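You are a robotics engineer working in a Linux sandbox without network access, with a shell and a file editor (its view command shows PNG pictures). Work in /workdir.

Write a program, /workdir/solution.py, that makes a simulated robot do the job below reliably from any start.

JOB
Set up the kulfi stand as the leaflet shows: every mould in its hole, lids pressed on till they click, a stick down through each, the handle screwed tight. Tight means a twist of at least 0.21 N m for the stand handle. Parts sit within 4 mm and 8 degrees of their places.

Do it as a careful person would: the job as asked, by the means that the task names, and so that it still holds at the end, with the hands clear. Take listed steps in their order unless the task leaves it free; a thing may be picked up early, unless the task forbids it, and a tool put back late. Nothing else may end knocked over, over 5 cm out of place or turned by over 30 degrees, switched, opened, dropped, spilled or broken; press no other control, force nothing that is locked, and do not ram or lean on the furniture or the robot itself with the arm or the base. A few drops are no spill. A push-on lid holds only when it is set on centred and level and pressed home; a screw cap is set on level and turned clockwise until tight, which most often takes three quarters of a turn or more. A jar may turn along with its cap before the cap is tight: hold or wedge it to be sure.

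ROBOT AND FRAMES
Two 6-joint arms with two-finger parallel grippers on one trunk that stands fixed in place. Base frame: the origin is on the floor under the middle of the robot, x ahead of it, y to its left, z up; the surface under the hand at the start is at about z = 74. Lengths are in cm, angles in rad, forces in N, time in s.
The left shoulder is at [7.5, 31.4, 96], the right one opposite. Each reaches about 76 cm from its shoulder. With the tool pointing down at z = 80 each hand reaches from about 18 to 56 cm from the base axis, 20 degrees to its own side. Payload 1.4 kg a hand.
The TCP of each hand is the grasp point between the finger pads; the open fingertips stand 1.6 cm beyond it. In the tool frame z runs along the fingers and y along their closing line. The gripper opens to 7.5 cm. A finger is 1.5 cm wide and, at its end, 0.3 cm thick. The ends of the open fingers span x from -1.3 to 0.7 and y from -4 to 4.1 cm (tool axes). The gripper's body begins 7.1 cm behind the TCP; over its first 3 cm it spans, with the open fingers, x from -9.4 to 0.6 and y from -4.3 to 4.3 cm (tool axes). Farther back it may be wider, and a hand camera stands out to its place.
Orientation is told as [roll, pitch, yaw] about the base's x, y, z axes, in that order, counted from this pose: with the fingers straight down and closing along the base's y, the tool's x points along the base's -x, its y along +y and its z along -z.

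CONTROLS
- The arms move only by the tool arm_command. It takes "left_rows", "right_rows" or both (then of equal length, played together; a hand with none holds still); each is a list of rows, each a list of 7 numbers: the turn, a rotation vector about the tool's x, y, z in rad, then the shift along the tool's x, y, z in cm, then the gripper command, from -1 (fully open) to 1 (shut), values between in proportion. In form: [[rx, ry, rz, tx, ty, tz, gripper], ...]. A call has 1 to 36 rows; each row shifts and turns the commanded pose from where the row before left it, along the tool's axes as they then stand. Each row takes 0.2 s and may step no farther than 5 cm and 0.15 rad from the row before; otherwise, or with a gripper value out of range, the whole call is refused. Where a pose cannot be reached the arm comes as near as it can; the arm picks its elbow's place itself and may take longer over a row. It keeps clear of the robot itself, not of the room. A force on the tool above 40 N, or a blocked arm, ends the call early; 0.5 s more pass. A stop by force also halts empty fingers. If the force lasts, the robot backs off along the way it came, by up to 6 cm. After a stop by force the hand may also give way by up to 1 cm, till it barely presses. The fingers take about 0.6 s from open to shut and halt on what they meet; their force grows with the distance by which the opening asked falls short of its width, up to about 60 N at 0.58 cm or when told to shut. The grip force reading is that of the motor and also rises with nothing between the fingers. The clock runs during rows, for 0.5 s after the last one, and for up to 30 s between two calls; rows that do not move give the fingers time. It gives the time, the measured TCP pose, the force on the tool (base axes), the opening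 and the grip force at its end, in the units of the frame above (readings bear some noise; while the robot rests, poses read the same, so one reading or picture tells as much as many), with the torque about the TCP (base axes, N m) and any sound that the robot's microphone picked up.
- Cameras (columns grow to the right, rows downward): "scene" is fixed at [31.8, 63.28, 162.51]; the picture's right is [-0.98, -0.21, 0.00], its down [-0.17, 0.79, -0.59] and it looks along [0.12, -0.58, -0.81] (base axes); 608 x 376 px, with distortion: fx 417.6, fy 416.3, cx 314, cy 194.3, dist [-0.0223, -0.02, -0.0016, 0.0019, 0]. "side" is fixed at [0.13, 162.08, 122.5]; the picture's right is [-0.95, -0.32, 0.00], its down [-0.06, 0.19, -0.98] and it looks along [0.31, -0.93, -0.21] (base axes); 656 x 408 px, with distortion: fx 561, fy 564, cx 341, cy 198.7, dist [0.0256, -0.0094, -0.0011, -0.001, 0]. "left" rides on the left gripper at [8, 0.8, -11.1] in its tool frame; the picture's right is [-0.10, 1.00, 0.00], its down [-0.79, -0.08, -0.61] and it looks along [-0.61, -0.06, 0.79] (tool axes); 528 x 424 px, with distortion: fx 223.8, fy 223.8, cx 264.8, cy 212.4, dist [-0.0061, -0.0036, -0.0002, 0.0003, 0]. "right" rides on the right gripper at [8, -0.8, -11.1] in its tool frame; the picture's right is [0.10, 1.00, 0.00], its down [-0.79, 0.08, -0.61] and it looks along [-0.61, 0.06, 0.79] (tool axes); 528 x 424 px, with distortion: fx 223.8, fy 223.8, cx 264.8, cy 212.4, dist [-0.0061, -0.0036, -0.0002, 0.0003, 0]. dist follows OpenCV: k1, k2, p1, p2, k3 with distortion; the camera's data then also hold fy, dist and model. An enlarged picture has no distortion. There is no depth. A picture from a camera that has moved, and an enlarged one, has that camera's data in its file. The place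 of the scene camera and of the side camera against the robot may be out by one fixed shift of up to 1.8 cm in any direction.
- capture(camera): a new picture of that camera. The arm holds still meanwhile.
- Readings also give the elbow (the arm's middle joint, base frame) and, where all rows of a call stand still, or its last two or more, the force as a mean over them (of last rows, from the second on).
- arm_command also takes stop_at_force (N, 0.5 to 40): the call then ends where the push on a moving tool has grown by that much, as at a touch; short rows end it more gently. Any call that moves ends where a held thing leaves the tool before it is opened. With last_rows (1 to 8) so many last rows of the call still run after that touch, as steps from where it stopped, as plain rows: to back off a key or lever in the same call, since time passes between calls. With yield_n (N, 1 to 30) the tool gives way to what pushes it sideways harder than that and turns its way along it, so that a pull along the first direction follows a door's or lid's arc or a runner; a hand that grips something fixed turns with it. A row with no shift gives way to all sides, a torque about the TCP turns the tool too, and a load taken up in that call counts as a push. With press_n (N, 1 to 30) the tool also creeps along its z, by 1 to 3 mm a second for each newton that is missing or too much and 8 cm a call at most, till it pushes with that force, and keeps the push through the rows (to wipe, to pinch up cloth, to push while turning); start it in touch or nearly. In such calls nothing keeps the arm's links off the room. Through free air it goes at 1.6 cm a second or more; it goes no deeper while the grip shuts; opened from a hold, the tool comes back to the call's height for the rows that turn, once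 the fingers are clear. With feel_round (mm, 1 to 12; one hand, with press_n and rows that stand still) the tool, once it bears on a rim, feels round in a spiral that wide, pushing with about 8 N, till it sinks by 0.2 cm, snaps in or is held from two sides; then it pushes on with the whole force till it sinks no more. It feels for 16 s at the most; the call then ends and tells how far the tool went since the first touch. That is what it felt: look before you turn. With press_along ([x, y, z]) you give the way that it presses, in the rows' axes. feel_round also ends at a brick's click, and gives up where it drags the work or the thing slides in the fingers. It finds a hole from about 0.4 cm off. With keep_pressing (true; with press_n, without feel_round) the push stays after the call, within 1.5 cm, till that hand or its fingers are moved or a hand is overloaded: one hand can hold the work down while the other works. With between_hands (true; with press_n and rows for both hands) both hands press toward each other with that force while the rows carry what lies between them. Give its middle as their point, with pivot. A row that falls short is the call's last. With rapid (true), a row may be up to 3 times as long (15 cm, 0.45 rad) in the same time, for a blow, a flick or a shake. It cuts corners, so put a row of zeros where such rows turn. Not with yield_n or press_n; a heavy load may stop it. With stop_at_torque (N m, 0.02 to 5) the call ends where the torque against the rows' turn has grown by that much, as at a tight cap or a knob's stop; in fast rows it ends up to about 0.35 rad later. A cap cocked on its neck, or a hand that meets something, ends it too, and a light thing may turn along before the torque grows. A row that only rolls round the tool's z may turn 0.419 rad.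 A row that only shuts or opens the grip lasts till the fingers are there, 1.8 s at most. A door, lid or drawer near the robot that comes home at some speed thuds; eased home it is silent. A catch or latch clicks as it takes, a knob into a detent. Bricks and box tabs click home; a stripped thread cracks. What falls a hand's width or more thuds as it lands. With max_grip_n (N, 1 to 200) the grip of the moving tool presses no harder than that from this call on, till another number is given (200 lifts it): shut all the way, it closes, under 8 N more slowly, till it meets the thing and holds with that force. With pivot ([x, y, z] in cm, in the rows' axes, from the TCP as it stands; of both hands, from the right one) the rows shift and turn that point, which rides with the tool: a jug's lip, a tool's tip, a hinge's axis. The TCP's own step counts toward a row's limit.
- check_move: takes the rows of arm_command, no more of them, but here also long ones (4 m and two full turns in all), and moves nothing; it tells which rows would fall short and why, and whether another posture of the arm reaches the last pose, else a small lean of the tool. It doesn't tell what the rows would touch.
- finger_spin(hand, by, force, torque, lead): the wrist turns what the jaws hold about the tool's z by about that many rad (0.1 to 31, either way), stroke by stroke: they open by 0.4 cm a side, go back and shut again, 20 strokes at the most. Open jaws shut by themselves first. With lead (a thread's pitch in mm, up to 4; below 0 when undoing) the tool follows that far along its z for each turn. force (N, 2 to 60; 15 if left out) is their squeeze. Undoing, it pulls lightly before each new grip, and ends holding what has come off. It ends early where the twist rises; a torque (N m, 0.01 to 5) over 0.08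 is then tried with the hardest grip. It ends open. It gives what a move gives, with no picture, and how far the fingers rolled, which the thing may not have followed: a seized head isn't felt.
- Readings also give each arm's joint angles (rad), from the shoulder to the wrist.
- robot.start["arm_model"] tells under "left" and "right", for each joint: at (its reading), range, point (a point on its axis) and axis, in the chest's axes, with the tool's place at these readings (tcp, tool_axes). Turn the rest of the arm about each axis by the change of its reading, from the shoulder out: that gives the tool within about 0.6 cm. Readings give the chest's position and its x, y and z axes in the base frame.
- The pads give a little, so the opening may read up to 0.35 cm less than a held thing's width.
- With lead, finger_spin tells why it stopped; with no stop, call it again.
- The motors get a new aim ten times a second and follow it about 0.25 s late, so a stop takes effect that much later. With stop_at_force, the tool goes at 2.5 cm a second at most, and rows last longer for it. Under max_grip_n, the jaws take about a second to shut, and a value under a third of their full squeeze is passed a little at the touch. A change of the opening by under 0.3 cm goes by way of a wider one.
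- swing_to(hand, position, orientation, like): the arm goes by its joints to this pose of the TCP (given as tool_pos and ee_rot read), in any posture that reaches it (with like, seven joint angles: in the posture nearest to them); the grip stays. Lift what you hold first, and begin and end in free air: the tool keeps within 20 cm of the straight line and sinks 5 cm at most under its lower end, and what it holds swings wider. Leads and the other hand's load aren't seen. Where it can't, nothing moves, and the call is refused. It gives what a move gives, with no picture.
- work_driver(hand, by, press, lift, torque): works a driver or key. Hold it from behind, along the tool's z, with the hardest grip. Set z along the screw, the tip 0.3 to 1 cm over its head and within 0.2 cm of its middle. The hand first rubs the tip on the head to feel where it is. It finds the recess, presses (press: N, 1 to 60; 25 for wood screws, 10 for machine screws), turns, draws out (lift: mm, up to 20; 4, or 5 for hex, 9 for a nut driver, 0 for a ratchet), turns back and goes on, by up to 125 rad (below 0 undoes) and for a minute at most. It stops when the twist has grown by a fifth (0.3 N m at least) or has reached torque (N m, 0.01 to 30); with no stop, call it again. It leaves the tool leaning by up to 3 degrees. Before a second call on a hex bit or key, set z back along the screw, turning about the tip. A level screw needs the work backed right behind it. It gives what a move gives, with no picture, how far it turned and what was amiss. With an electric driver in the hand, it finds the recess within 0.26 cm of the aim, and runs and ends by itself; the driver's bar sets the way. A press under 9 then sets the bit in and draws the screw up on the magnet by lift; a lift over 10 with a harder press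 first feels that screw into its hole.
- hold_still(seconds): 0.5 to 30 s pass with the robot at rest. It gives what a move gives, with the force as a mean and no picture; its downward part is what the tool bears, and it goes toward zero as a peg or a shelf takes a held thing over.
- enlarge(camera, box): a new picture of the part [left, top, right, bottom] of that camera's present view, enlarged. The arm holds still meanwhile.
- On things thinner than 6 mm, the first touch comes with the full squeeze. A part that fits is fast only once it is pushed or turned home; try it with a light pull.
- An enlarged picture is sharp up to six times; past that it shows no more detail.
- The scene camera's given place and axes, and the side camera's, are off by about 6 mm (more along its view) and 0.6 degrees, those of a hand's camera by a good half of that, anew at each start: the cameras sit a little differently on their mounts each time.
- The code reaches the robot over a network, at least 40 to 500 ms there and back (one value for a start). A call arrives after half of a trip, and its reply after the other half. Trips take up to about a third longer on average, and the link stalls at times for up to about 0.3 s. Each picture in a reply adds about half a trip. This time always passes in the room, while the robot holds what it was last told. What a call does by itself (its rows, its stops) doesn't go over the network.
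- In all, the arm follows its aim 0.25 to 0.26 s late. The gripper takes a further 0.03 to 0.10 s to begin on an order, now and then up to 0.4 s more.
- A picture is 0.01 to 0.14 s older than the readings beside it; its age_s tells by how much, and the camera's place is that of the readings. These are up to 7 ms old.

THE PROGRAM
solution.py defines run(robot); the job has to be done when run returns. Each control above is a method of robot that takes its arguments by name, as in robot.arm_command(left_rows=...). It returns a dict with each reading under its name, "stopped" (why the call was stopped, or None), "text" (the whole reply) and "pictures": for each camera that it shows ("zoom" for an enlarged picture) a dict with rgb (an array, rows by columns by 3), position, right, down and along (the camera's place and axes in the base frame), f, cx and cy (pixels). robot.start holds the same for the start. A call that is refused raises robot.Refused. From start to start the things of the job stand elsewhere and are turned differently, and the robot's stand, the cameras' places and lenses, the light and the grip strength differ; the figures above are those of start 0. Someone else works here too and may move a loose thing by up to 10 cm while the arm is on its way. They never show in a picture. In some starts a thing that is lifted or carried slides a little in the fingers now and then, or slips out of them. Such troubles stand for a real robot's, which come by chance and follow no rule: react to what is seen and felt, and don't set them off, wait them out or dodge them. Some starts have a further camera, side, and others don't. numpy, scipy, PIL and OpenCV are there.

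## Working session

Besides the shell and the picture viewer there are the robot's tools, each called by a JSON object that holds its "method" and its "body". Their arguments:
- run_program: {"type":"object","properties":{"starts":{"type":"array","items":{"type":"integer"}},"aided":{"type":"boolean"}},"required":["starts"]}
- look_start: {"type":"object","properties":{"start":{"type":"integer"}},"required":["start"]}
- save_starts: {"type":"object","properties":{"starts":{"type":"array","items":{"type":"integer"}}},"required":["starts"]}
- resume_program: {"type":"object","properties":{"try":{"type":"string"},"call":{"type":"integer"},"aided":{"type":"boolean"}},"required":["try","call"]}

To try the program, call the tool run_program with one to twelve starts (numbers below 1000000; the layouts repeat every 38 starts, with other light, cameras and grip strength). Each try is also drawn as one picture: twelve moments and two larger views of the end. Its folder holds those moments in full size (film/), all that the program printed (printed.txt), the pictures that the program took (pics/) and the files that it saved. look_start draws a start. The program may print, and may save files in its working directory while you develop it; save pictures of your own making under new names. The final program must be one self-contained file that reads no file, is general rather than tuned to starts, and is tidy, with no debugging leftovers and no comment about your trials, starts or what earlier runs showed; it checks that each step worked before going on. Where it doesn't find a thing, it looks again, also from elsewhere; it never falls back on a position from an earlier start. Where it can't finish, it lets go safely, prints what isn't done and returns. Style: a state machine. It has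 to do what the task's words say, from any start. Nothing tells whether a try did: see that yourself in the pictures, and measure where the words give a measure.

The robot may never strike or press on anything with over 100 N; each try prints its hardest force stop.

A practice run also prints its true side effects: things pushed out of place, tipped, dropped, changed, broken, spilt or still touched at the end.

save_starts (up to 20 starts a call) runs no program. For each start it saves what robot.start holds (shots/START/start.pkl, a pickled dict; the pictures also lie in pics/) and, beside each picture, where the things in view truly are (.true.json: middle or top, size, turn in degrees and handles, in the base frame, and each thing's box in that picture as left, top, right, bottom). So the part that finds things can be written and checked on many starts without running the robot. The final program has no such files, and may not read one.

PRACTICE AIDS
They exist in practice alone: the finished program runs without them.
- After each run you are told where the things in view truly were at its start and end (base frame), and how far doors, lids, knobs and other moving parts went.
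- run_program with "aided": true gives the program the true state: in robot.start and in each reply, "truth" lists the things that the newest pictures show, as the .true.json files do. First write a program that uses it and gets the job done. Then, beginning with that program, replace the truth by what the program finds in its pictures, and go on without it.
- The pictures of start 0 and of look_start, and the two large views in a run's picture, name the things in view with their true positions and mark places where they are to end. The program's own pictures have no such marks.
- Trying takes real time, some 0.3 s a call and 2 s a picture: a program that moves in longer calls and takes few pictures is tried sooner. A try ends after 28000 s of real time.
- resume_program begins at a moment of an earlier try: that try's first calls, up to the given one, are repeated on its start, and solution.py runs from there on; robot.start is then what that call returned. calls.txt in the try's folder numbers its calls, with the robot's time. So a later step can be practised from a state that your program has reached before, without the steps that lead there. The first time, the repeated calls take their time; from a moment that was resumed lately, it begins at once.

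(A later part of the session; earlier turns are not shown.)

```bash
        self.q = self.solve(tool, lambda q: self.forward(q)[0])[0]
        if self.load:
            self.load.pose = self.frame() @ self.load.in_hand

    def picture(self, points=None, most=6.0):
        """A picture; with points, enlarged to the part that shows them."""
        if points is None:
            picture = self.robot.capture(camera=self.side)["pictures"][self.side]
        else:
            self.lens.pose = self.camera()[0]
            uv, size = self.lens.pixels(np.asarray(points)), self.lens.size
            half = size / 2 * np.clip((np.ptp(uv, axis=0) / size).max(), 1 / most, 1.0)
            middle = np.clip((uv.min(0) + uv.max(0)) / 2, half, size - half)
            box = [int(v) for v in np.r_[np.ceil(middle - half), np.floor(middle + half)]]
            picture = self.robot.enlarge(camera=self.side, box=box)["pictures"]["zoom"]
        view = View(picture, self)
        self.read(view.pose @ self.mount.inverse())
        return view

    # -- motion

    def play(self, tools, step=2.5, turn=0.1, rest=0, **options):
        """Commands the tool along straight lines through these poses, as the motors read them."""
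        grip = float(np.clip(1 - 2 * self.opening / OPEN, -1, 1))
        rows, poses, here = [], [], self.command
        for tool in tools:
            gap = here.gap_to(tool)
            count = int(max(np.ceil(length(gap[:3]) / step), np.ceil(length(gap[3:]) / turn), 1))
            for _ in range(count):
                rows.append([float(v) for v in np.r_[gap[3:] @ here.R, gap[:3] @ here.R] / count] + [grip])
                here = here.moved(gap[:3] / count, gap[3:] / count)
                poses.append(here)
            self.travelled += length(gap[:3]) + 20 * length(gap[3:])
        rows += [[0.0] * 6 + [grip]] * rest
        poses += [here] * rest
        for first in range(0, len(rows), 36):
            reply = self.robot.arm_command(**{self.side + "_rows": rows[first:first + 36]}, **options)
            self.note(reply)
            self.partner.note(reply)
            self.command = poses[min(first + 36, len(rows)) - 1]
            if reply["stopped"] or "press_n" in options:
                self.command, self.lead = self.reading, np.zeros(3)
            if reply["stopped"]:
                break
        return reply

    def tool_for(self, frame):
        q = self.joints_for(frame)
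        if q is None:
            raise Trouble(f"the {self.side} hand cannot reach {frame.p.round(1)}")
        return self.forward(q)[0]

    def go(self, *frames, **options):
        tools = [self.tool_for(frame).moved(self.lead) for frame in frames]
        return self.play(tools, **options)

    def settle(self, frame, within=0.05, point=(0, 0, 0), height=0.12, tries=6):
        """Makes up for the joints' friction until a point of the hand is where the frame has it."""
        for _ in range(tries):
            miss = frame.carry(point) - self.frame().carry(point)
            if length(miss[:2]) < within and abs(miss[2]) < height:
                return True
            self.lead = np.clip(self.lead + miss, -1.0, 1.0)
            self.go(frame, rest=1)
        return False

    def grip(self, opening, force=None):
        self.opening = opening
        options = {"max_grip_n": force} if force else {}
        return self.play([], rest=7 if force else 4, **options)


E
cat > src/e_world.py <<'E'
# ---------------------------------------------------------------- what stands where

class World:
    """The things' poses and the arms' errors, with their joint uncertainty."""

    def __init__(self, hands):
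        self.hands, self.bodies = hands, []
        self.cov = np.zeros((0, 0))
        for hand in hands:
            self.enrol(hand, Hand.DOUBT)

    def enrol(self, member, doubt):
        size = len(self.cov)
        member.slot = np.arange(size, size + len(doubt))
        self.cov = np.pad(self.cov, (0, len(doubt)))
        self.forget(member.slot, doubt)

    def forget(self, slot, doubt):
        self.cov[slot, :] = self.cov[:, slot] = 0
        self.cov[slot, slot] = np.square(doubt)

    def add(self, body, doubt):
        self.bodies.append(body)
        self.enrol(body, doubt)
        return body

    def drop(self, body):
        self.bodies.remove(body)

    def loosen(self, bodies, shift=0.0, spin=0.0, lean=0.0, rise=0.0, pivot=None):
        """Allows that these bodies have moved, all as one."""
        pivot = bodies[0].p if pivot is None else pivot
        effect = np.zeros((len(self.cov), 6))
        for body in bodies:
            effect[body.slot] = np.eye(6)
            effect[body.slot[:3], 3:] = np.cross(np.eye(3), body.p - pivot).T
        effect *= [shift, shift, rise, lean, lean, spin]
        self.cov += effect @ effect.T

    def of_kind(self, kind):
        return [body for body in self.bodies if body.kind == kind]

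    def blockers(self):
        return [body for body in self.bodies if body.shape.solids] + [b for h in self.hands for b in h.bodies()]

    def floor_at(self, point):
        for tray in self.bodies:
            if tray.kind in TRAY_SIZES and np.abs(tray.pose.local(point)[:2]).max() < TRAY_SIZES[tray.kind]:
                return TABLE + TRAY_HEIGHT
        return TABLE

    def aim(self, views):
        for view in views:
            view.pose = view.eye.camera()[0]

    def fit(self, views, bodies=None, rounds=(3.0, 2.0, 1.2, 0.6, 0.3, 0.0)):
        """Brings the things and the arms' errors in line with the edges in these pictures."""
        bodies = self.bodies if bodies is None else bodies
        for hand in self.hands:
            remainder = hand.slot[20:]
            if hand.travelled > 6:
                hand.errors[20:] = 0
                self.forget(remainder, Hand.DOUBT[20:])
                self.cov[hand.slot, hand.slot] += (0.01 * Hand.DOUBT) ** 2
            else:
                self.cov[remainder, remainder] += (0.5 * Hand.DOUBT[20:]) ** 2
            hand.travelled = 0.0
        for body in self.bodies:
            self.cov[body.slot[:2], body.slot[:2]] += 0.004 ** 2
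        known, change = np.linalg.inv(self.cov), np.zeros(len(self.cov))
        for sigmas in rounds:
            cameras = {hand: hand.camera() for hand in self.hands}
            for hand in self.hands:
                if hand.load:
                    hand.load.pose = hand.frame() @ hand.load.in_hand
            self.aim(views)
            blockers, seen, pull = self.blockers(), np.zeros_like(known), np.zeros(len(known))
            for view in views:
                marks = view.marks(bodies, blockers)
                if not len(marks.uv):
                    continue
                J = self.sensitivity(view, marks, cameras)
                grain = 0.5 + 0.015 * view.per_cm(marks.points)
                reach = np.clip(sigmas * np.sqrt(np.sum(J @ self.cov * J, 1)), 3 * grain, 24)
                offset, clarity = view.offsets(marks, reach)
                weight = marks.weight * clarity / (1 + (3 * offset / reach) ** 2) / (grain * reach / 1.5 / grain) ** 2
                seen += J.T @ (J * weight[:, None])
                pull += J.T @ (weight * offset)
            step = np.linalg.solve(known + seen, pull - known @ change)
            change += step
            for body in self.bodies:
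                body.nudge(step[body.slot])
                if body.holder:
                    body.in_hand = (cameras[body.holder][0] @ body.holder.tips).inverse() @ body.pose
            for hand in self.hands:
                hand.nudge(step[hand.slot])
                hand.read(hand.reading)
        self.cov = np.linalg.inv(known + seen)
        self.cov = (self.cov + self.cov.T) / 2
        self.judge(views, bodies)

    def sensitivity(self, view, marks, cameras):
        """How each mark moves across its edge with each unknown."""
        slope = np.stack([np.sum((view.pixels(marks.points + 0.01 * e) - marks.uv) * marks.normal, 1) * 100
                          for e in np.eye(3)], 1)

        def rigid(rows, pivot):
            return np.c_[slope[rows], np.cross(marks.points[rows] - pivot, slope[rows])]

        J = np.zeros((len(slope), len(self.cov)))
        camera, effect = cameras[view.eye]
        J[:, view.eye.slot] = -rigid(slice(None), camera.p) @ effect
        for body in set(marks.owner):
            rows = np.flatnonzero(marks.owner == body)
            J[np.ix_(rows, body.slot)] = rigid(rows, body.p)
            if body.holder:
                camera, effect = cameras[body.holder]
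                J[np.ix_(rows, body.holder.slot)] += rigid(rows, camera.p) @ effect
        return J

    def judge(self, views, bodies):
        """Notes for each body how much of it should show, and how well the pictures bear it out."""
        self.aim(views)
        blockers, total = self.blockers(), {body: np.zeros(2) for body in bodies}
        for view in views:
            marks = view.marks(bodies, blockers)
            if len(marks.uv):
                agreement = view.agreement(marks, marks.uv, 1.0)
                for body in set(marks.owner):
                    rows = marks.owner == body
                    total[body] += [marks.weight[rows] @ agreement[rows], marks.weight[rows].sum()]
        for body, (agreed, weight) in total.items():
            body.support, body.shown = agreed / max(weight, 1e-6), weight

    def best_shift(self, views, body, shifts, blur=1.0, blockers=None):
        """The shift at which the body fits the pictures best, and how well."""
        blockers = self.blockers() if blockers is None else blockers
        agreed, shown, whole = (sum(part) for part in zip(*(v.rate(body, shifts, blockers, blur) for v in views)))
        score = agreed / np.maximum(shown, 0.6 * whole / len(views))
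        return shifts[score.argmax()], float(score.max())

    def candidates(self, views, kind, centre, radius, spins=(0.0,), blur=1.5, z=None, step=0.3):
        """Places within radius of centre where an upright thing of this kind may stand, the best first."""
        self.aim(views)
        blockers = [b for b in self.blockers() if b.kind != kind or b.holder]
        tile = 10 * step
        shifts = grid(np.arange(-5, 6) * step, np.arange(-5, 6) * step, [0.0])
        found = []
        offsets = np.arange(-np.ceil(radius / tile), np.ceil(radius / tile) + 1) * tile
        for middle in flat(centre) + grid(offsets, offsets, [0.0]):
            middle[2] = self.floor_at(middle) if z is None else z
            if length(flat(middle - centre)) > radius + tile / 2 or not any(v.inside(v.pixels(middle)) for v in views):
                continue
            for spin in spins:
                body = Body(kind, Pose(middle, turn_by(UP * spin)))
                shift, score = self.best_shift(views, body, shifts, blur, blockers)
                found.append((score, body.pose.moved(shift)))
        found.sort(key=lambda item: -item[0])
        apart = []
        for score, pose in found:
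            if all(length(flat(pose.p - other.p)) > 2.0 for _, other in apart):
                apart.append((score, pose))
        return apart


E
cat > dev/harness.py <<'E'


# ======== development harness ========
import pickle as _pk, time as _tm, os as _os
np.set_printoptions(precision=2, suppress=True, linewidth=220)
class Spy:
    def __init__(s, robot):
        s._r = robot; s.start = robot.start; s.Refused = robot.Refused; s.n = 0; s.truth = robot.start.get('truth'); s.t = 0
        s.f = open('calls.pkl', 'wb'); s._save('start', {}, robot.start)
    def _save(s, name, k, r):
        q = dict(r)
        if name != 'start': q['pictures'] = {c: {a: b for a, b in p.items() if a != 'rgb'} for c, p in r.get('pictures', {}).items()}
        _pk.dump((name, k, q), s.f); s.f.flush()
    def __getattr__(s, name):
        def call(**k):
            r = getattr(s._r, name)(**k); s.n += 1; s._save(name, k, r); s.truth = r.get('truth', s.truth); s.t = r.get('time', s.t)
            extra = [l for l in r['text'].split('\n') if not l.startswith(('left', 'right', 'time', 'chest'))] if name not in ('enlarge', 'capture') else []
            if r.get('stopped') or extra: log('   [%s] stopped=%s %s' % (name, r.get('stopped'), extra))
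            return r
        return call
_LOG = []; SPY = []
def log(*a):
    if not _LOG: _LOG.append(open('log.txt', 'w'))
    print('%4d %6.1f' % ((SPY[0].n, SPY[0].t) if SPY else (0, 0)), *a, file=_LOG[0], flush=True)
def overlay(world, view, bodies=None, scale=1):
    im = cv2.resize(view.rgb, None, fx=scale, fy=scale, interpolation=cv2.INTER_CUBIC)
    m = view.marks(world.bodies if bodies is None else bodies, world.blockers())
    for u in m.uv:
        x, y = np.round((u + .5) * scale - .5).astype(int); im[max(y - (scale > 1), 0):y + 1, max(x - (scale > 1), 0):x + 1] = (255, 0, 0)
    return im
_fit = World.fit
def _fit_spy(self, views, bodies=None, **k):
    _fit(self, views, bodies, **k)
    if SPY:
        _os.makedirs('ov', exist_ok=True)
        cv2.imwrite('ov/%04d.jpg' % SPY[0].n, np.hstack([overlay(self, v, bodies)[:424, :, ::-1] for v in views]), [cv2.IMWRITE_JPEG_QUALITY, 88, cv2.IMWRITE_JPEG_SAMPLING_FACTOR, cv2.IMWRITE_JPEG_SAMPLING_FACTOR_444])
World.fit = _fit_spy
E
cat > dev/t1.py <<'E'
import sys,glob,pickle,time
src=''.join(open(f).read() for f in sorted(glob.glob('/workdir/src/[a-e]_*.py')))+open('/workdir/dev/harness.py').read()
exec(src)
from mont import mont
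class Fake:
    def __init__(s,st): s.start=st
s=int(sys.argv[1]); L=pickle.load(open(f'/workdir/runs/007_start{s}/log.pkl','rb')); rb=Fake(L[0]['r']); E=[e for e in L if e['tag']=='view']
H={h:Hand(rb,h) for h in('right','left')}; W=World(list(H.values())); out=[]
def view(e):
    h=H[e['h']]; h.note(e['rd']); v=View(e['r']['pictures'][e['h']],h); h.read(v.pose@h.mount.inverse()); h.travelled=99; return v
for side,i,kind,c in (('right',2,'wide tray',(47,-21,74)),('left',17,'narrow tray',(44,31,74))):
    v=view(E[i]); t=time.time()
    C=W.candidates([v],kind,np.array(c,float),10,np.radians([-12,-6,0,6,12]),4.0,TABLE,0.8); print(kind,[(round(a,2),b.p) for a,b in C[:3]],time.time()-t)
    b=W.add(Body(kind,C[0][1]),[1.5,1.5,.01,1e-3,1e-3,.1]); t=time.time(); W.fit([v],[b],rounds=(3,3,2,1.2,.6,.3,0)); print(b.p,b.support,time.time()-t)
    for kind in (('lid','plate','handle','stand') if side=='right' else ('mould','stand','rack','stick')):
        t=time.time(); C=W.candidates([v],kind,np.array(c,float) if kind!='stand' else np.array([50,6,74.]),20 if kind!='stand' else 12,np.radians(np.arange(0,60,10)) if kind=='plate' else (0.,)); print(kind,[(round(a,2),*b.p[:2].round(1).tolist()) for a,b in C[:8 if kind in('lid','mould','stick') else 3]],round(time.time()-t,1))
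    out.append(overlay(W,v,None,2))
mont(out,'/workdir/pics/a.png',2,.9)
E
cd dev; export OMP_NUM_THREADS=1; python3 t1.py 0; python3 t1.py 3
```

```text
/dev/vda        252G  1.8G   80G   3% /
wide tray [(0.82, array([ 48.6, -23.4,  74. ])), (0.57, array([ 51.8, -24.2,  74. ])), (0.43, array([ 39. , -22.6,  74. ]))] 0.07128691673278809
[ 48.72 -22.62  74.  ] 0.9254446301991541 0.037070512771606445
lid [(0.96, 36.8, -25.5), (0.95, 37.7, -17.7), (0.93, 36.5, -33.3), (0.93, 38.3, -9.9), (0.91, 46.1, -10.5), (0.87, 54.2, -11.1), (0.19, 45.5, -7.5), (0.19, 65.6, -12.3)] 0.2
plate [(0.94, 54.5, -29.1), (0.39, 60.2, -31.2), (0.33, 56.0, -16.8)] 3.0
handle [(0.65, 60.5, -12.3), (0.63, 54.5, -4.5), (0.59, 48.2, -0.9)] 0.2
stand [(0.38, 51.5, 3.0), (0.28, 60.5, 0.6), (0.24, 54.8, -4.8)] 0.1
narrow tray [(0.71, array([44.8, 31.8, 74. ])), (0.43, array([48.8, 31. , 74. ])), (0.41, array([44.8, 35. , 74. ]))] 0.06096291542053223
[45.22 31.37 74.  ] 0.5272392638870698 0.0317530632019043
mould [(0.81, 46.1, 31.3), (0.74, 36.8, 31.3), (0.72, 36.8, 39.4), (0.61, 46.4, 22.9), (0.56, 60.5, 22.0), (0.54, 63.5, 37.0), (0.53, 63.8, 31.6), (0.52, 45.8, 39.4)] 0.2
stand [(0.57, 54.5, 3.0), (0.38, 53.6, 5.7), (0.32, 59.9, 5.7)] 0.1
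rack [(0.91, 57.2, 28.0), (0.91, 57.2, 31.3), (0.87, 57.2, 33.4)] 0.2
stick [(0.75, 65.3, 28.9), (0.67, 66.2, 34.6), (0.59, 63.5, 39.7), (0.56, 59.6, 34.0), (0.56, 63.5, 34.3), (0.55, 59.9, 29.2), (0.53, 59.9, 24.4), (0.53, 57.5, 38.2)] 0.2
wide tray [(0.84, array([ 45.4, -20.2,  74. ])), (0.47, array([ 51.8, -20.2,  74. ])), (0.43, array([ 35.8, -20.2,  74. ]))] 0.07586097717285156
[ 44.79 -20.24  74.  ] 0.899990535620087 0.036107778549194336
lid [(0.96, 33.2, -16.5), (0.95, 33.5, -32.1), (0.94, 33.5, -24.3), (0.92, 32.9, -8.7), (0.91, 41.0, -8.4), (0.85, 49.1, -8.4), (0.17, 44.3, -7.2), (0.16, 38.9, -6.6)] 0.2
plate [(0.93, 50.9, -26.1), (0.33, 56.9, -27.0), (0.32, 37.4, -13.2)] 2.9
handle [(0.65, 56.0, -8.7), (0.64, 50.3, -25.2), (0.56, 44.9, -6.0)] 0.2
stand [(0.5, 50.0, 7.5), (0.25, 51.2, 10.8), (0.21, 47.3, 3.0)] 0.1
narrow tray [(0.67, array([40. , 32.6, 74. ])), (0.37, array([51.2, 32.6, 74. ])), (0.35, array([41.6, 27. , 74. ]))] 0.06378388404846191
[40.27 32.31 74.  ] 0.48359851029014517 0.0343320369720459
mould [(0.79, 43.1, 32.5), (0.79, 34.7, 32.2), (0.71, 42.8, 40.6), (0.69, 62.3, 22.3), (0.63, 34.4, 40.3), (0.62, 35.0, 24.1), (0.58, 56.9, 23.8), (0.53, 56.0, 28.3)] 0.2
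stand [(0.74, 48.8, 7.5), (0.29, 45.5, 11.1), (0.27, 48.5, 10.5)] 0.1
rack [(0.86, 52.4, 31.0), (0.86, 52.4, 33.4), (0.84, 52.4, 28.6)] 0.3
stick [(0.69, 60.8, 25.0), (0.67, 58.4, 40.6), (0.65, 60.5, 30.7), (0.63, 60.5, 35.8), (0.62, 60.8, 41.5), (0.58, 54.5, 30.7), (0.57, 58.4, 35.5), (0.54, 52.7, 34.9)] 0.2
```

```bash
cd /workdir; ls src dev runs; wc -l src/*
```

```text
dev:
ba1.py
base.py
core.py
e1.py
e2.py
e3.py
e4.py
e5.py
e6.py
errfit.py
fing.py
geo.py
harness.py
mont.py
o0.txt
o3.txt
poses0.pkl
poses3.pkl
poses9.pkl
showlog.py
t1.py
vis.py

runs:
003_start0
004_start0
005_start0
006_start0
007_start0
007_start3
007_start9
008_start9
009_start9

src:
a_basics.py
b_shapes.py
c_view.py
d_hand.py
e_world.py
  102 src/a_basics.py
  185 src/b_shapes.py
  132 src/c_view.py
  180 src/d_hand.py
  165 src/e_world.py
  764 total
```

View /workdir/pics/a.png

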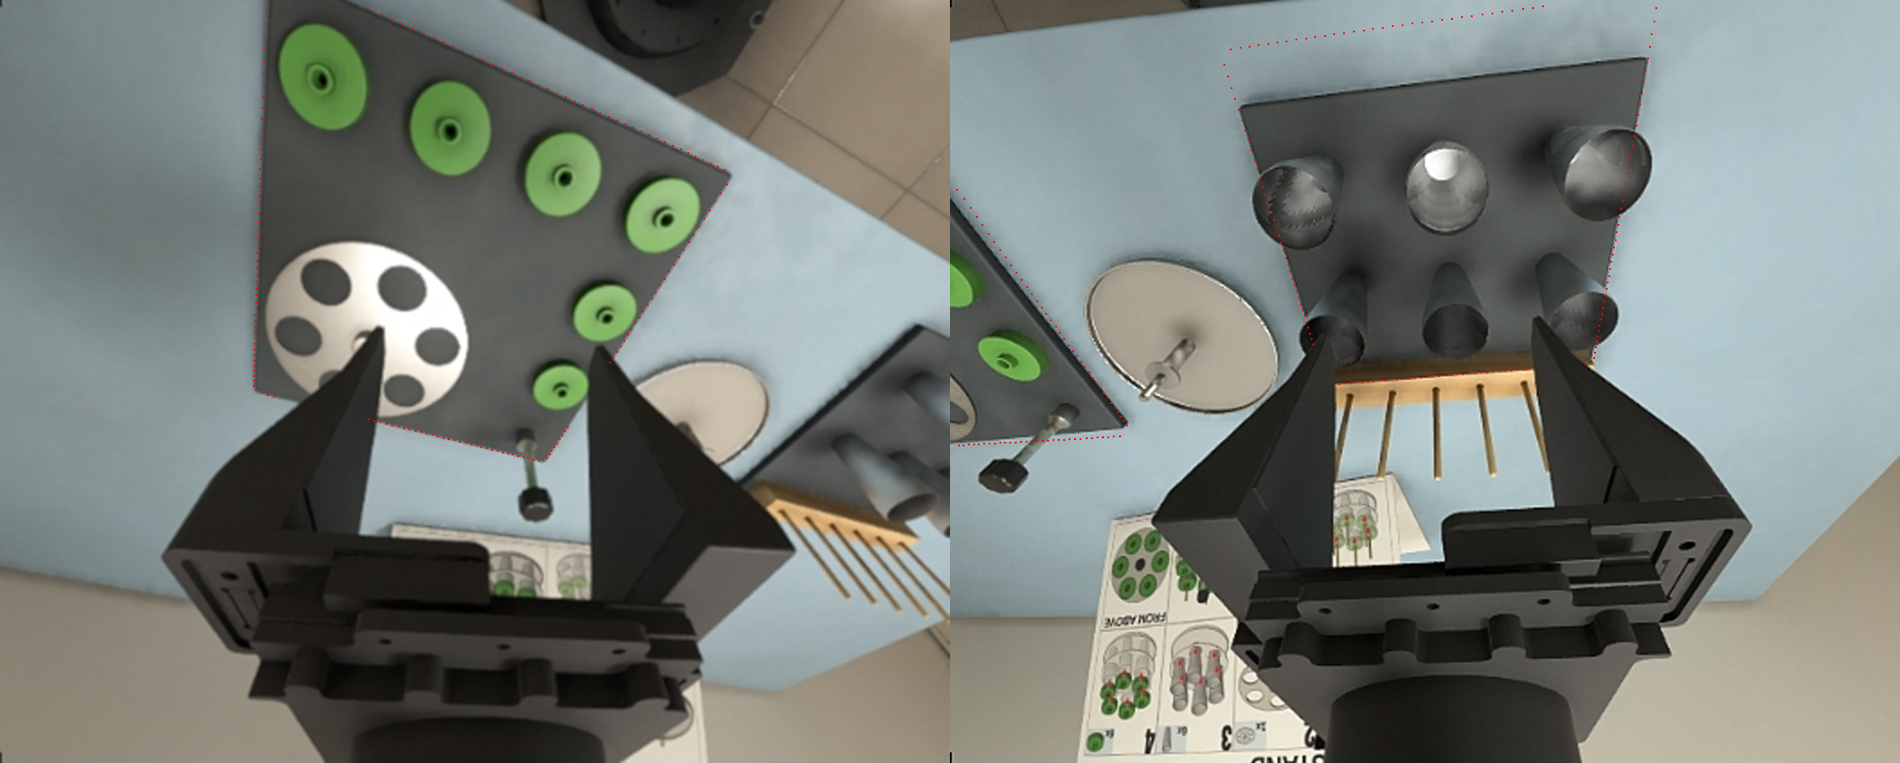

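```bash
cd /workdir; ls -la . src dev runs | head -100; cat src/a_basics.py src/b_shapes.py
```

```text
.:
total 40
drwxr-xr-x  8 agent agent 4096 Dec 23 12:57 .
drwxr-xr-x 22 root  root  4096 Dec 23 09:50 ..
drwxr-xr-x  2 agent agent 4096 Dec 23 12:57 dev
drwxr-xr-x  2 agent agent 4096 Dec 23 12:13 pics
drwxr-xr-x 11 agent agent 4096 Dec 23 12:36 runs
drwxr-xr-x 40 agent agent 4096 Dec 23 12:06 shots
-rw-r--r--  1 agent agent 4874 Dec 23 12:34 solution.py
drwxr-xr-x  2 agent agent 4096 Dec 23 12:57 src
drwxr-xr-x  3 agent agent 4096 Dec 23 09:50 start0

dev:
total 172
drwxr-xr-x 2 agent agent  4096 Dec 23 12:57 .
drwxr-xr-x 8 agent agent  4096 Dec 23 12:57 ..
-rw-r--r-- 1 agent agent  1449 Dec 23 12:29 ba1.py
-rw-r--r-- 1 agent agent  3109 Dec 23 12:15 base.py
-rw-r--r-- 1 agent agent  2702 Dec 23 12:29 core.py
-rw-r--r-- 1 agent agent   985 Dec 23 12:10 e1.py
-rw-r--r-- 1 agent agent  1248 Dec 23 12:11 e2.py
-rw-r--r-- 1 agent agent   632 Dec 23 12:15 e3.py
-rw-r--r-- 1 agent agent   833 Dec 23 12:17 e4.py
-rw-r--r-- 1 agent agent   844 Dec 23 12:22 e5.py
-rw-r--r-- 1 agent agent  1765 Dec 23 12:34 e6.py
-rw-r--r-- 1 agent agent  1397 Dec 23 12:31 errfit.py
-rw-r--r-- 1 agent agent  2432 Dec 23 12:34 fing.py
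-rw-r--r-- 1 agent agent 10111 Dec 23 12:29 geo.py
-rw-r--r-- 1 agent agent  2069 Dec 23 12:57 harness.py
-rw-r--r-- 1 agent agent   677 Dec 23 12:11 mont.py
-rw-r--r-- 1 agent agent  4246 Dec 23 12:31 o0.txt
-rw-r--r-- 1 agent agent  4249 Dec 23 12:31 o3.txt
-rw-r--r-- 1 agent agent 22317 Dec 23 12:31 poses0.pkl
-rw-r--r-- 1 agent agent 22317 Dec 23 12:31 poses3.pkl
-rw-r--r-- 1 agent agent 22317 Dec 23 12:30 poses9.pkl
-rw-r--r-- 1 agent agent   569 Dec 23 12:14 showlog.py
-rw-r--r-- 1 agent agent  1540 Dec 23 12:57 t1.py
-rw-r--r-- 1 agent agent  2093 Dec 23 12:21 vis.py

runs:
total 44
drwxr-xr-x 11 agent agent 4096 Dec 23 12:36 .
drwxr-xr-x  8 agent agent 4096 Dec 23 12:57 ..
drwxr-xr-x  4 agent agent 4096 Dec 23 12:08 003_start0
drwxr-xr-x  4 agent agent 4096 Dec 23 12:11 004_start0
drwxr-xr-x  4 agent agent 4096 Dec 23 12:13 005_start0
drwxr-xr-x  4 agent agent 4096 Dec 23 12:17 006_start0
drwxr-xr-x  4 agent agent 4096 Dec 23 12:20 007_start0
drwxr-xr-x  4 agent agent 4096 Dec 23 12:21 007_start3
drwxr-xr-x  4 agent agent 4096 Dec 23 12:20 007_start9
drwxr-xr-x  4 agent agent 4096 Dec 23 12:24 008_start9
drwxr-xr-x  4 agent agent 4096 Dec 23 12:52 009_start9

src:
total 52
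drwxr-xr-x 2 agent agent 4096 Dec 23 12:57 .
drwxr-xr-x 8 agent agent 4096 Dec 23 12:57 ..
-rw-r--r-- 1 agent agent 2553 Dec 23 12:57 a_basics.py
-rw-r--r-- 1 agent agent 8436 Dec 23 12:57 b_shapes.py
-rw-r--r-- 1 agent agent 7366 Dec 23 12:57 c_view.py
-rw-r--r-- 1 agent agent 8600 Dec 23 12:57 d_hand.py
-rw-r--r-- 1 agent agent 7712 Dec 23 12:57 e_world.py
"""Sets up the kulfi stand: plate, moulds, lids, sticks, handle.

The outlines of the parts are fitted to the hand cameras' pictures. The same fit
finds how far each arm truly is from its readings. A state machine goes through
the leaflet's steps and checks each before the next. Lengths in cm, angles in rad.
"""
from collections import namedtuple

import cv2
import numpy as np
from scipy.spatial import ConvexHull
from scipy.spatial.transform import Rotation

UP = np.array([0.0, 0.0, 1.0])
TOOL_DOWN = np.diag([-1.0, 1.0, -1.0])
TABLE = 74.0


class Trouble(Exception):
    """A step did not work out."""


# ---------------------------------------------------------------- geometry

def unit(v):
    return v / np.maximum(np.linalg.norm(v, axis=-1, keepdims=True), 1e-9)


def length(v):
    return float(np.linalg.norm(v))


def flat(v):
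    return np.asarray(v, float) * [1, 1, 0]


def at_height(point, z):
    return np.array([point[0], point[1], z])


def heading(angle):
    return np.stack([np.cos(angle), np.sin(angle), 0 * angle], -1)


def bearing(v):
    return float(np.arctan2(v[1], v[0]))


def turn_by(vector):
    return cv2.Rodrigues(np.asarray(vector, float))[0]


def turn_of(matrix):
    return Rotation.from_matrix(matrix).as_rotvec()


def turn_onto(a, b):
    """The shortest turn that takes direction a to direction b."""
    axis = np.cross(a, b)
    return turn_by(unit(axis) * np.arctan2(length(axis), np.dot(a, b)))


def grid(*axes):
    return np.stack(np.meshgrid(*axes, indexing="ij"), -1).reshape(-1, len(axes))


class Pose:
    def __init__(self, p=(0, 0, 0), R=None):
        self.p = np.array(p, float)
        self.R = np.eye(3) if R is None else np.array(R, float)

    def __matmul__(self, other):
        return Pose(self.p + self.R @ other.p, self.R @ other.R)

    def inverse(self):
        return Pose(-self.R.T @ self.p, self.R.T)

    def carry(self, points):
        return np.asarray(points, float) @ self.R.T + self.p

    def local(self, points):
        return (np.asarray(points, float) - self.p) @ self.R

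    def moved(self, shift, turn=(0, 0, 0)):
        return Pose(self.p + shift, turn_by(turn) @ self.R)

    def turned(self, turn, pivot):
        R = turn_by(turn)
        return Pose(pivot + R @ (self.p - pivot), R @ self.R)

    def gap_to(self, other):
        return np.r_[other.p - self.p, turn_of(other.R @ self.R.T)]

    @property
    def axis(self):
        return self.R[:, 2]

    @property
    def tilt(self):
        return float(np.arccos(np.clip(self.R[2, 2], -1, 1)))


# ---------------------------------------------------------------- the parts' shapes

# How an edge looks, in the channels grey, green and warm: inside minus outside.
BRIGHT, DARK, GREEN, WARM, ANY = np.array(
    [[1, 0, 0], [-1, 0, 0], [0, 1, 0], [0, 0, 1], [0, 0, 0]], np.float32)

TRAY_HEIGHT = 1.2
RIM_RADIUS, COLLAR_TOP, STUD_TOP, DISH_FLOOR = 8.6, 5.0, 8.2, 0.2
PLATE_TOP, HUB_RADIUS, HUB_TOP, HOLE_CIRCLE, HOLE_RADIUS = 0.16, 1.2, 1.6, 6.0, 1.98
MOULD_FOOT, MOULD_RADIUS, MOULD_TOP = 1.35, 2.2, 8.8
LID_RADIUS, LID_DECK, TUBE_RADIUS, LID_TOP = 2.5, 1.2, 0.7, 2.0
STICK_RADIUS, STICK_TOP = 0.275, 13.0
KNOB_RADIUS, KNOB_FOOT, HANDLE_TOP = 1.5, 7.8, 9.6
RACK = (1.52, 12.1, 2.95)
HOLES = HOLE_CIRCLE * heading(np.arange(6) * np.pi / 3)
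OPEN = 7.5


def spread(span, step, least=3):
    count = int(np.clip(span / step, least, 160))
    return (np.arange(count) + 0.5) / count


class Edge:
    """trace(eye, step) gives points on the edge, its direction and its outward side."""

    def __init__(self, look, weight):
        self.look, self.weight = look, weight


class Ring(Edge):
    def __init__(self, z, radius, look, weight=1.0, half=None, centre=(0, 0, 0)):
        super().__init__(look, weight)
        self.centre, self.radius, self.half = at_height(centre, z), radius, half

    def trace(self, eye, step):
        out = heading(2 * np.pi * spread(2 * np.pi * self.radius, step, 12))
        points = self.centre + self.radius * out
        facing = np.sum(out * (eye - points), 1)
        keep = {None: facing == facing, "far": facing < 0, "near": facing > 0}[self.half]
        return points[keep], np.cross(UP, out[keep]), out[keep]


class Flanks(Edge):
    def __init__(self, z0, z1, r0, r1, look, weight=1.0):
        super().__init__(look, weight)
        self.z0, self.z1, self.r0, self.slope = z0, z1, r0, (r1 - r0) / (z1 - z0)

    def trace(self, eye, step):
        cosine = (self.r0 + self.slope * (eye[2] - self.z0)) / max(length(eye[:2]), 1e-6)
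        if abs(cosine) > 0.95:
            return (np.zeros((0, 3)),) * 3
        span = self.z1 - self.z0
        rise = span * spread(span * length(eye[:2]) / length(eye), step, 2)
        out = heading(bearing(eye) + np.repeat([-1, 1], len(rise)) * np.arccos(cosine))
        rise = np.tile(rise, 2)[:, None]
        return out * (self.r0 + self.slope * rise) + UP * (self.z0 + rise), unit(out * self.slope + UP), out


class Line(Edge):
    def __init__(self, a, b, out, look, weight=1.0, half=None):
        super().__init__(look, weight)
        self.a, self.b, self.out, self.half = np.array(a, float), np.array(b, float), np.array(out, float), half

    def trace(self, eye, step):
        if self.half and (self.out @ (eye - self.a) > 0) != (self.half == "near"):
            return (np.zeros((0, 3)),) * 3
        points = self.a + spread(length(self.b - self.a), step)[:, None] * (self.b - self.a)
        return points, np.tile(unit(self.b - self.a), (len(points), 1)), np.tile(self.out, (len(points), 1))


def box_edges(hx, hy, height, look, weight, near_weight):
    edges = []
    for out, reach, width in (((1, 0, 0), hx, hy), ((-1, 0, 0), hx, hy), ((0, 1, 0), hy, hx), ((0, -1, 0), hy, hx)):
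        middle, along = np.multiply(out, reach), np.cross(UP, out) * (width - 0.4)
        edges.append(Line(middle - along + UP * height, middle + along + UP * height, out, look, weight, "far"))
        edges.append(Line(middle - along, middle + along, out, look, near_weight, "near"))
    return edges


def drum(z0, z1, r0, r1=None):
    rim = heading(np.arange(16) * np.pi / 8)
    return np.r_[rim * r0 + UP * z0, rim * (r1 or r0) + UP * z1]


def block(xs, ys, zs):
    return grid(xs, ys, zs).astype(float)


class Shape:
    """Edges to look for, and convex solids that hide what lies behind them."""

    def __init__(self, edges=(), solids=()):
        self.edges, self.solids = list(edges), list(solids)
        self.faces = [np.unique(ConvexHull(s).equations.round(5), axis=0) for s in self.solids]
        corners = np.concatenate(self.solids) if self.solids else np.zeros((1, 3))
        self.middle = (corners.min(0) + corners.max(0)) / 2
        self.reach = float(np.linalg.norm(corners - self.middle, axis=1).max())


def finger_shape(side):
    """One finger, from the middle of its tip's inner edge, in tool axes."""
    tip = [(0.55, 0, 0), (-0.5, 0, 0), (0.6, 0.25, 0), (-0.5, 0.25, 0)]
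    knee = [(0.9, 0, -3.0), (-3.2, 0.1, -3.0), (0.9, 0.68, -3.0), (-3.2, 0.68, -3.0)]
    root = [(1.15, 0.3, -8.2), (-9.4, 0.3, -8.2), (1.15, 2.7, -8.2), (-9.4, 2.7, -8.2)]
    return Shape(solids=[np.array(a + b) * [1, side, 1] for a, b in ((tip, knee), (knee, root))])


def open_jaws_shape():
    outer = [(0.79, 0.154, -0.113), (0.883, 0.63, -3.076), (1.041, 1.888, -6.387)]
    inner = [(0.492, 0.008, 0.0), (-0.492, 0.006, 0.0), (-1.747, 0.002, -1.44), (-4.028, 0.15, -4.031)]
    edges = []
    for side in (-1, 1):
        for corners, out in ((outer, side), (inner, -side)):
            corners = (np.array(corners) + [0, OPEN / 2, 0]) * [1, side, 1]
            edges += [Line(a, b, (0, out, 0), DARK) for a, b in zip(corners, corners[1:])]
        edges.append(Line((0.58, side * (OPEN / 2 + 0.02), 0), (0.58, side * (OPEN / 2 + 0.1), 0), UP, DARK, 4.0))
    return Shape(edges)


def mould_radius(z):
    return MOULD_FOOT + (MOULD_RADIUS - MOULD_FOOT) * z / MOULD_TOP


TRAY_SIZES = {"wide tray": 15.5, "narrow tray": 13.06}
SHAPES = {
    "stand": Shape(
        [Ring(0.9, 8.5, ANY, 0.15, "far"), Ring(0.9, 8.5, ANY, 0.15, "near"),
         Flanks(0.7, 4.6, 0.7, 0.7, ANY), Ring(COLLAR_TOP, 1.5, ANY, 0.5),
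         Flanks(COLLAR_TOP + 0.2, STUD_TOP - 0.2, 0.4, 0.4, ANY), Ring(STUD_TOP, 0.36, ANY, 0.5, "far")],
        [drum(0, 4.8, 0.7), drum(4.8, COLLAR_TOP, 1.5), drum(COLLAR_TOP, STUD_TOP, 0.4)]),
    "plate": Shape(
        [Ring(PLATE_TOP, RIM_RADIUS, ANY, 1.0, "far"), Ring(PLATE_TOP / 2, RIM_RADIUS, ANY, 0.5, "near"),
         Ring(HUB_TOP, 0.44, DARK), Flanks(0.3, HUB_TOP - 0.1, HUB_RADIUS, HUB_RADIUS, ANY, 0.5)]
        + [Ring(PLATE_TOP, HOLE_RADIUS, ANY, 1.0, "near", hole) for hole in HOLES]
        + [Ring(PLATE_TOP / 2, HOLE_RADIUS, ANY, 0.5, "far", hole) for hole in HOLES],
        [drum(0, PLATE_TOP, RIM_RADIUS), drum(PLATE_TOP, HUB_TOP, HUB_RADIUS)]),
    "mould": Shape(
        [Ring(MOULD_TOP, MOULD_RADIUS - 0.02, ANY),
         Flanks(0.3, 8.5, mould_radius(0.3), mould_radius(8.5), ANY), Ring(0.05, MOULD_FOOT, ANY, 0.3, "near")],
        [drum(0, MOULD_TOP, MOULD_FOOT, MOULD_RADIUS)]),
    "lid": Shape(
        [Ring(LID_DECK - 0.03, LID_RADIUS, GREEN, 1.0, "far"), Ring(0, LID_RADIUS, GREEN, 1.0, "near"),
         Flanks(0.1, LID_DECK - 0.1, LID_RADIUS, LID_RADIUS, GREEN), Ring(LID_TOP, 0.45, DARK, 0.5)],
        [drum(0, LID_DECK, LID_RADIUS), drum(LID_DECK, LID_TOP, TUBE_RADIUS)]),
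    "stick": Shape(
        [Flanks(0.15, STICK_TOP - 0.15, STICK_RADIUS, STICK_RADIUS, WARM),
         Ring(STICK_TOP, STICK_RADIUS - 0.03, WARM, 1.0, "far"), Ring(0, STICK_RADIUS - 0.03, WARM, 1.0, "near")],
        [drum(0, STICK_TOP, STICK_RADIUS)]),
    "handle": Shape(
        [Flanks(0.1, 1.6, 1.0, 1.0, ANY), Ring(0, 1.0, ANY, 0.5, "near"), Flanks(2.6, KNOB_FOOT, 0.48, 0.48, ANY),
         Flanks(KNOB_FOOT + 0.3, HANDLE_TOP - 0.3, 1.45, 1.45, DARK, 0.4),
         Ring(HANDLE_TOP, 1.33, DARK, 0.4, "far"), Ring(KNOB_FOOT, 1.33, DARK, 0.4, "near")],
        [drum(0, 1.9, 1.0), drum(1.9, KNOB_FOOT, 0.48), drum(KNOB_FOOT, HANDLE_TOP, KNOB_RADIUS)]),
    "rack": Shape(box_edges(*RACK, WARM, 0.5, 0.2), [block((-RACK[0], RACK[0]), (-RACK[1], RACK[1]), (0, RACK[2]))]),
    "finger-": finger_shape(-1),
    "finger+": finger_shape(1),
    "palm": Shape(solids=[block((-9.4, 1.2), (-4.6, 4.6), (-22, -7.9))]),
    "open jaws": open_jaws_shape(),
    **{name: Shape(box_edges(half, half, 1.0, DARK, 0.6, 0.2)) for name, half in TRAY_SIZES.items()},
}


class Body:
    """A thing whose pose is known; the origin is the middle of its foot."""

    def __init__(self, kind, pose):
        self.kind, self.shape, self.pose = kind, SHAPES[kind], pose
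        self.holder = None
        self.in_hand = None
        self.slot = None
        self.support = 0.0
        self.shown = 0

    @property
    def p(self):
        return self.pose.p

    def point(self, z):
        return self.pose.carry(UP * z)

    def nudge(self, change):
        self.pose = self.pose.moved(change[:3], change[3:])
```

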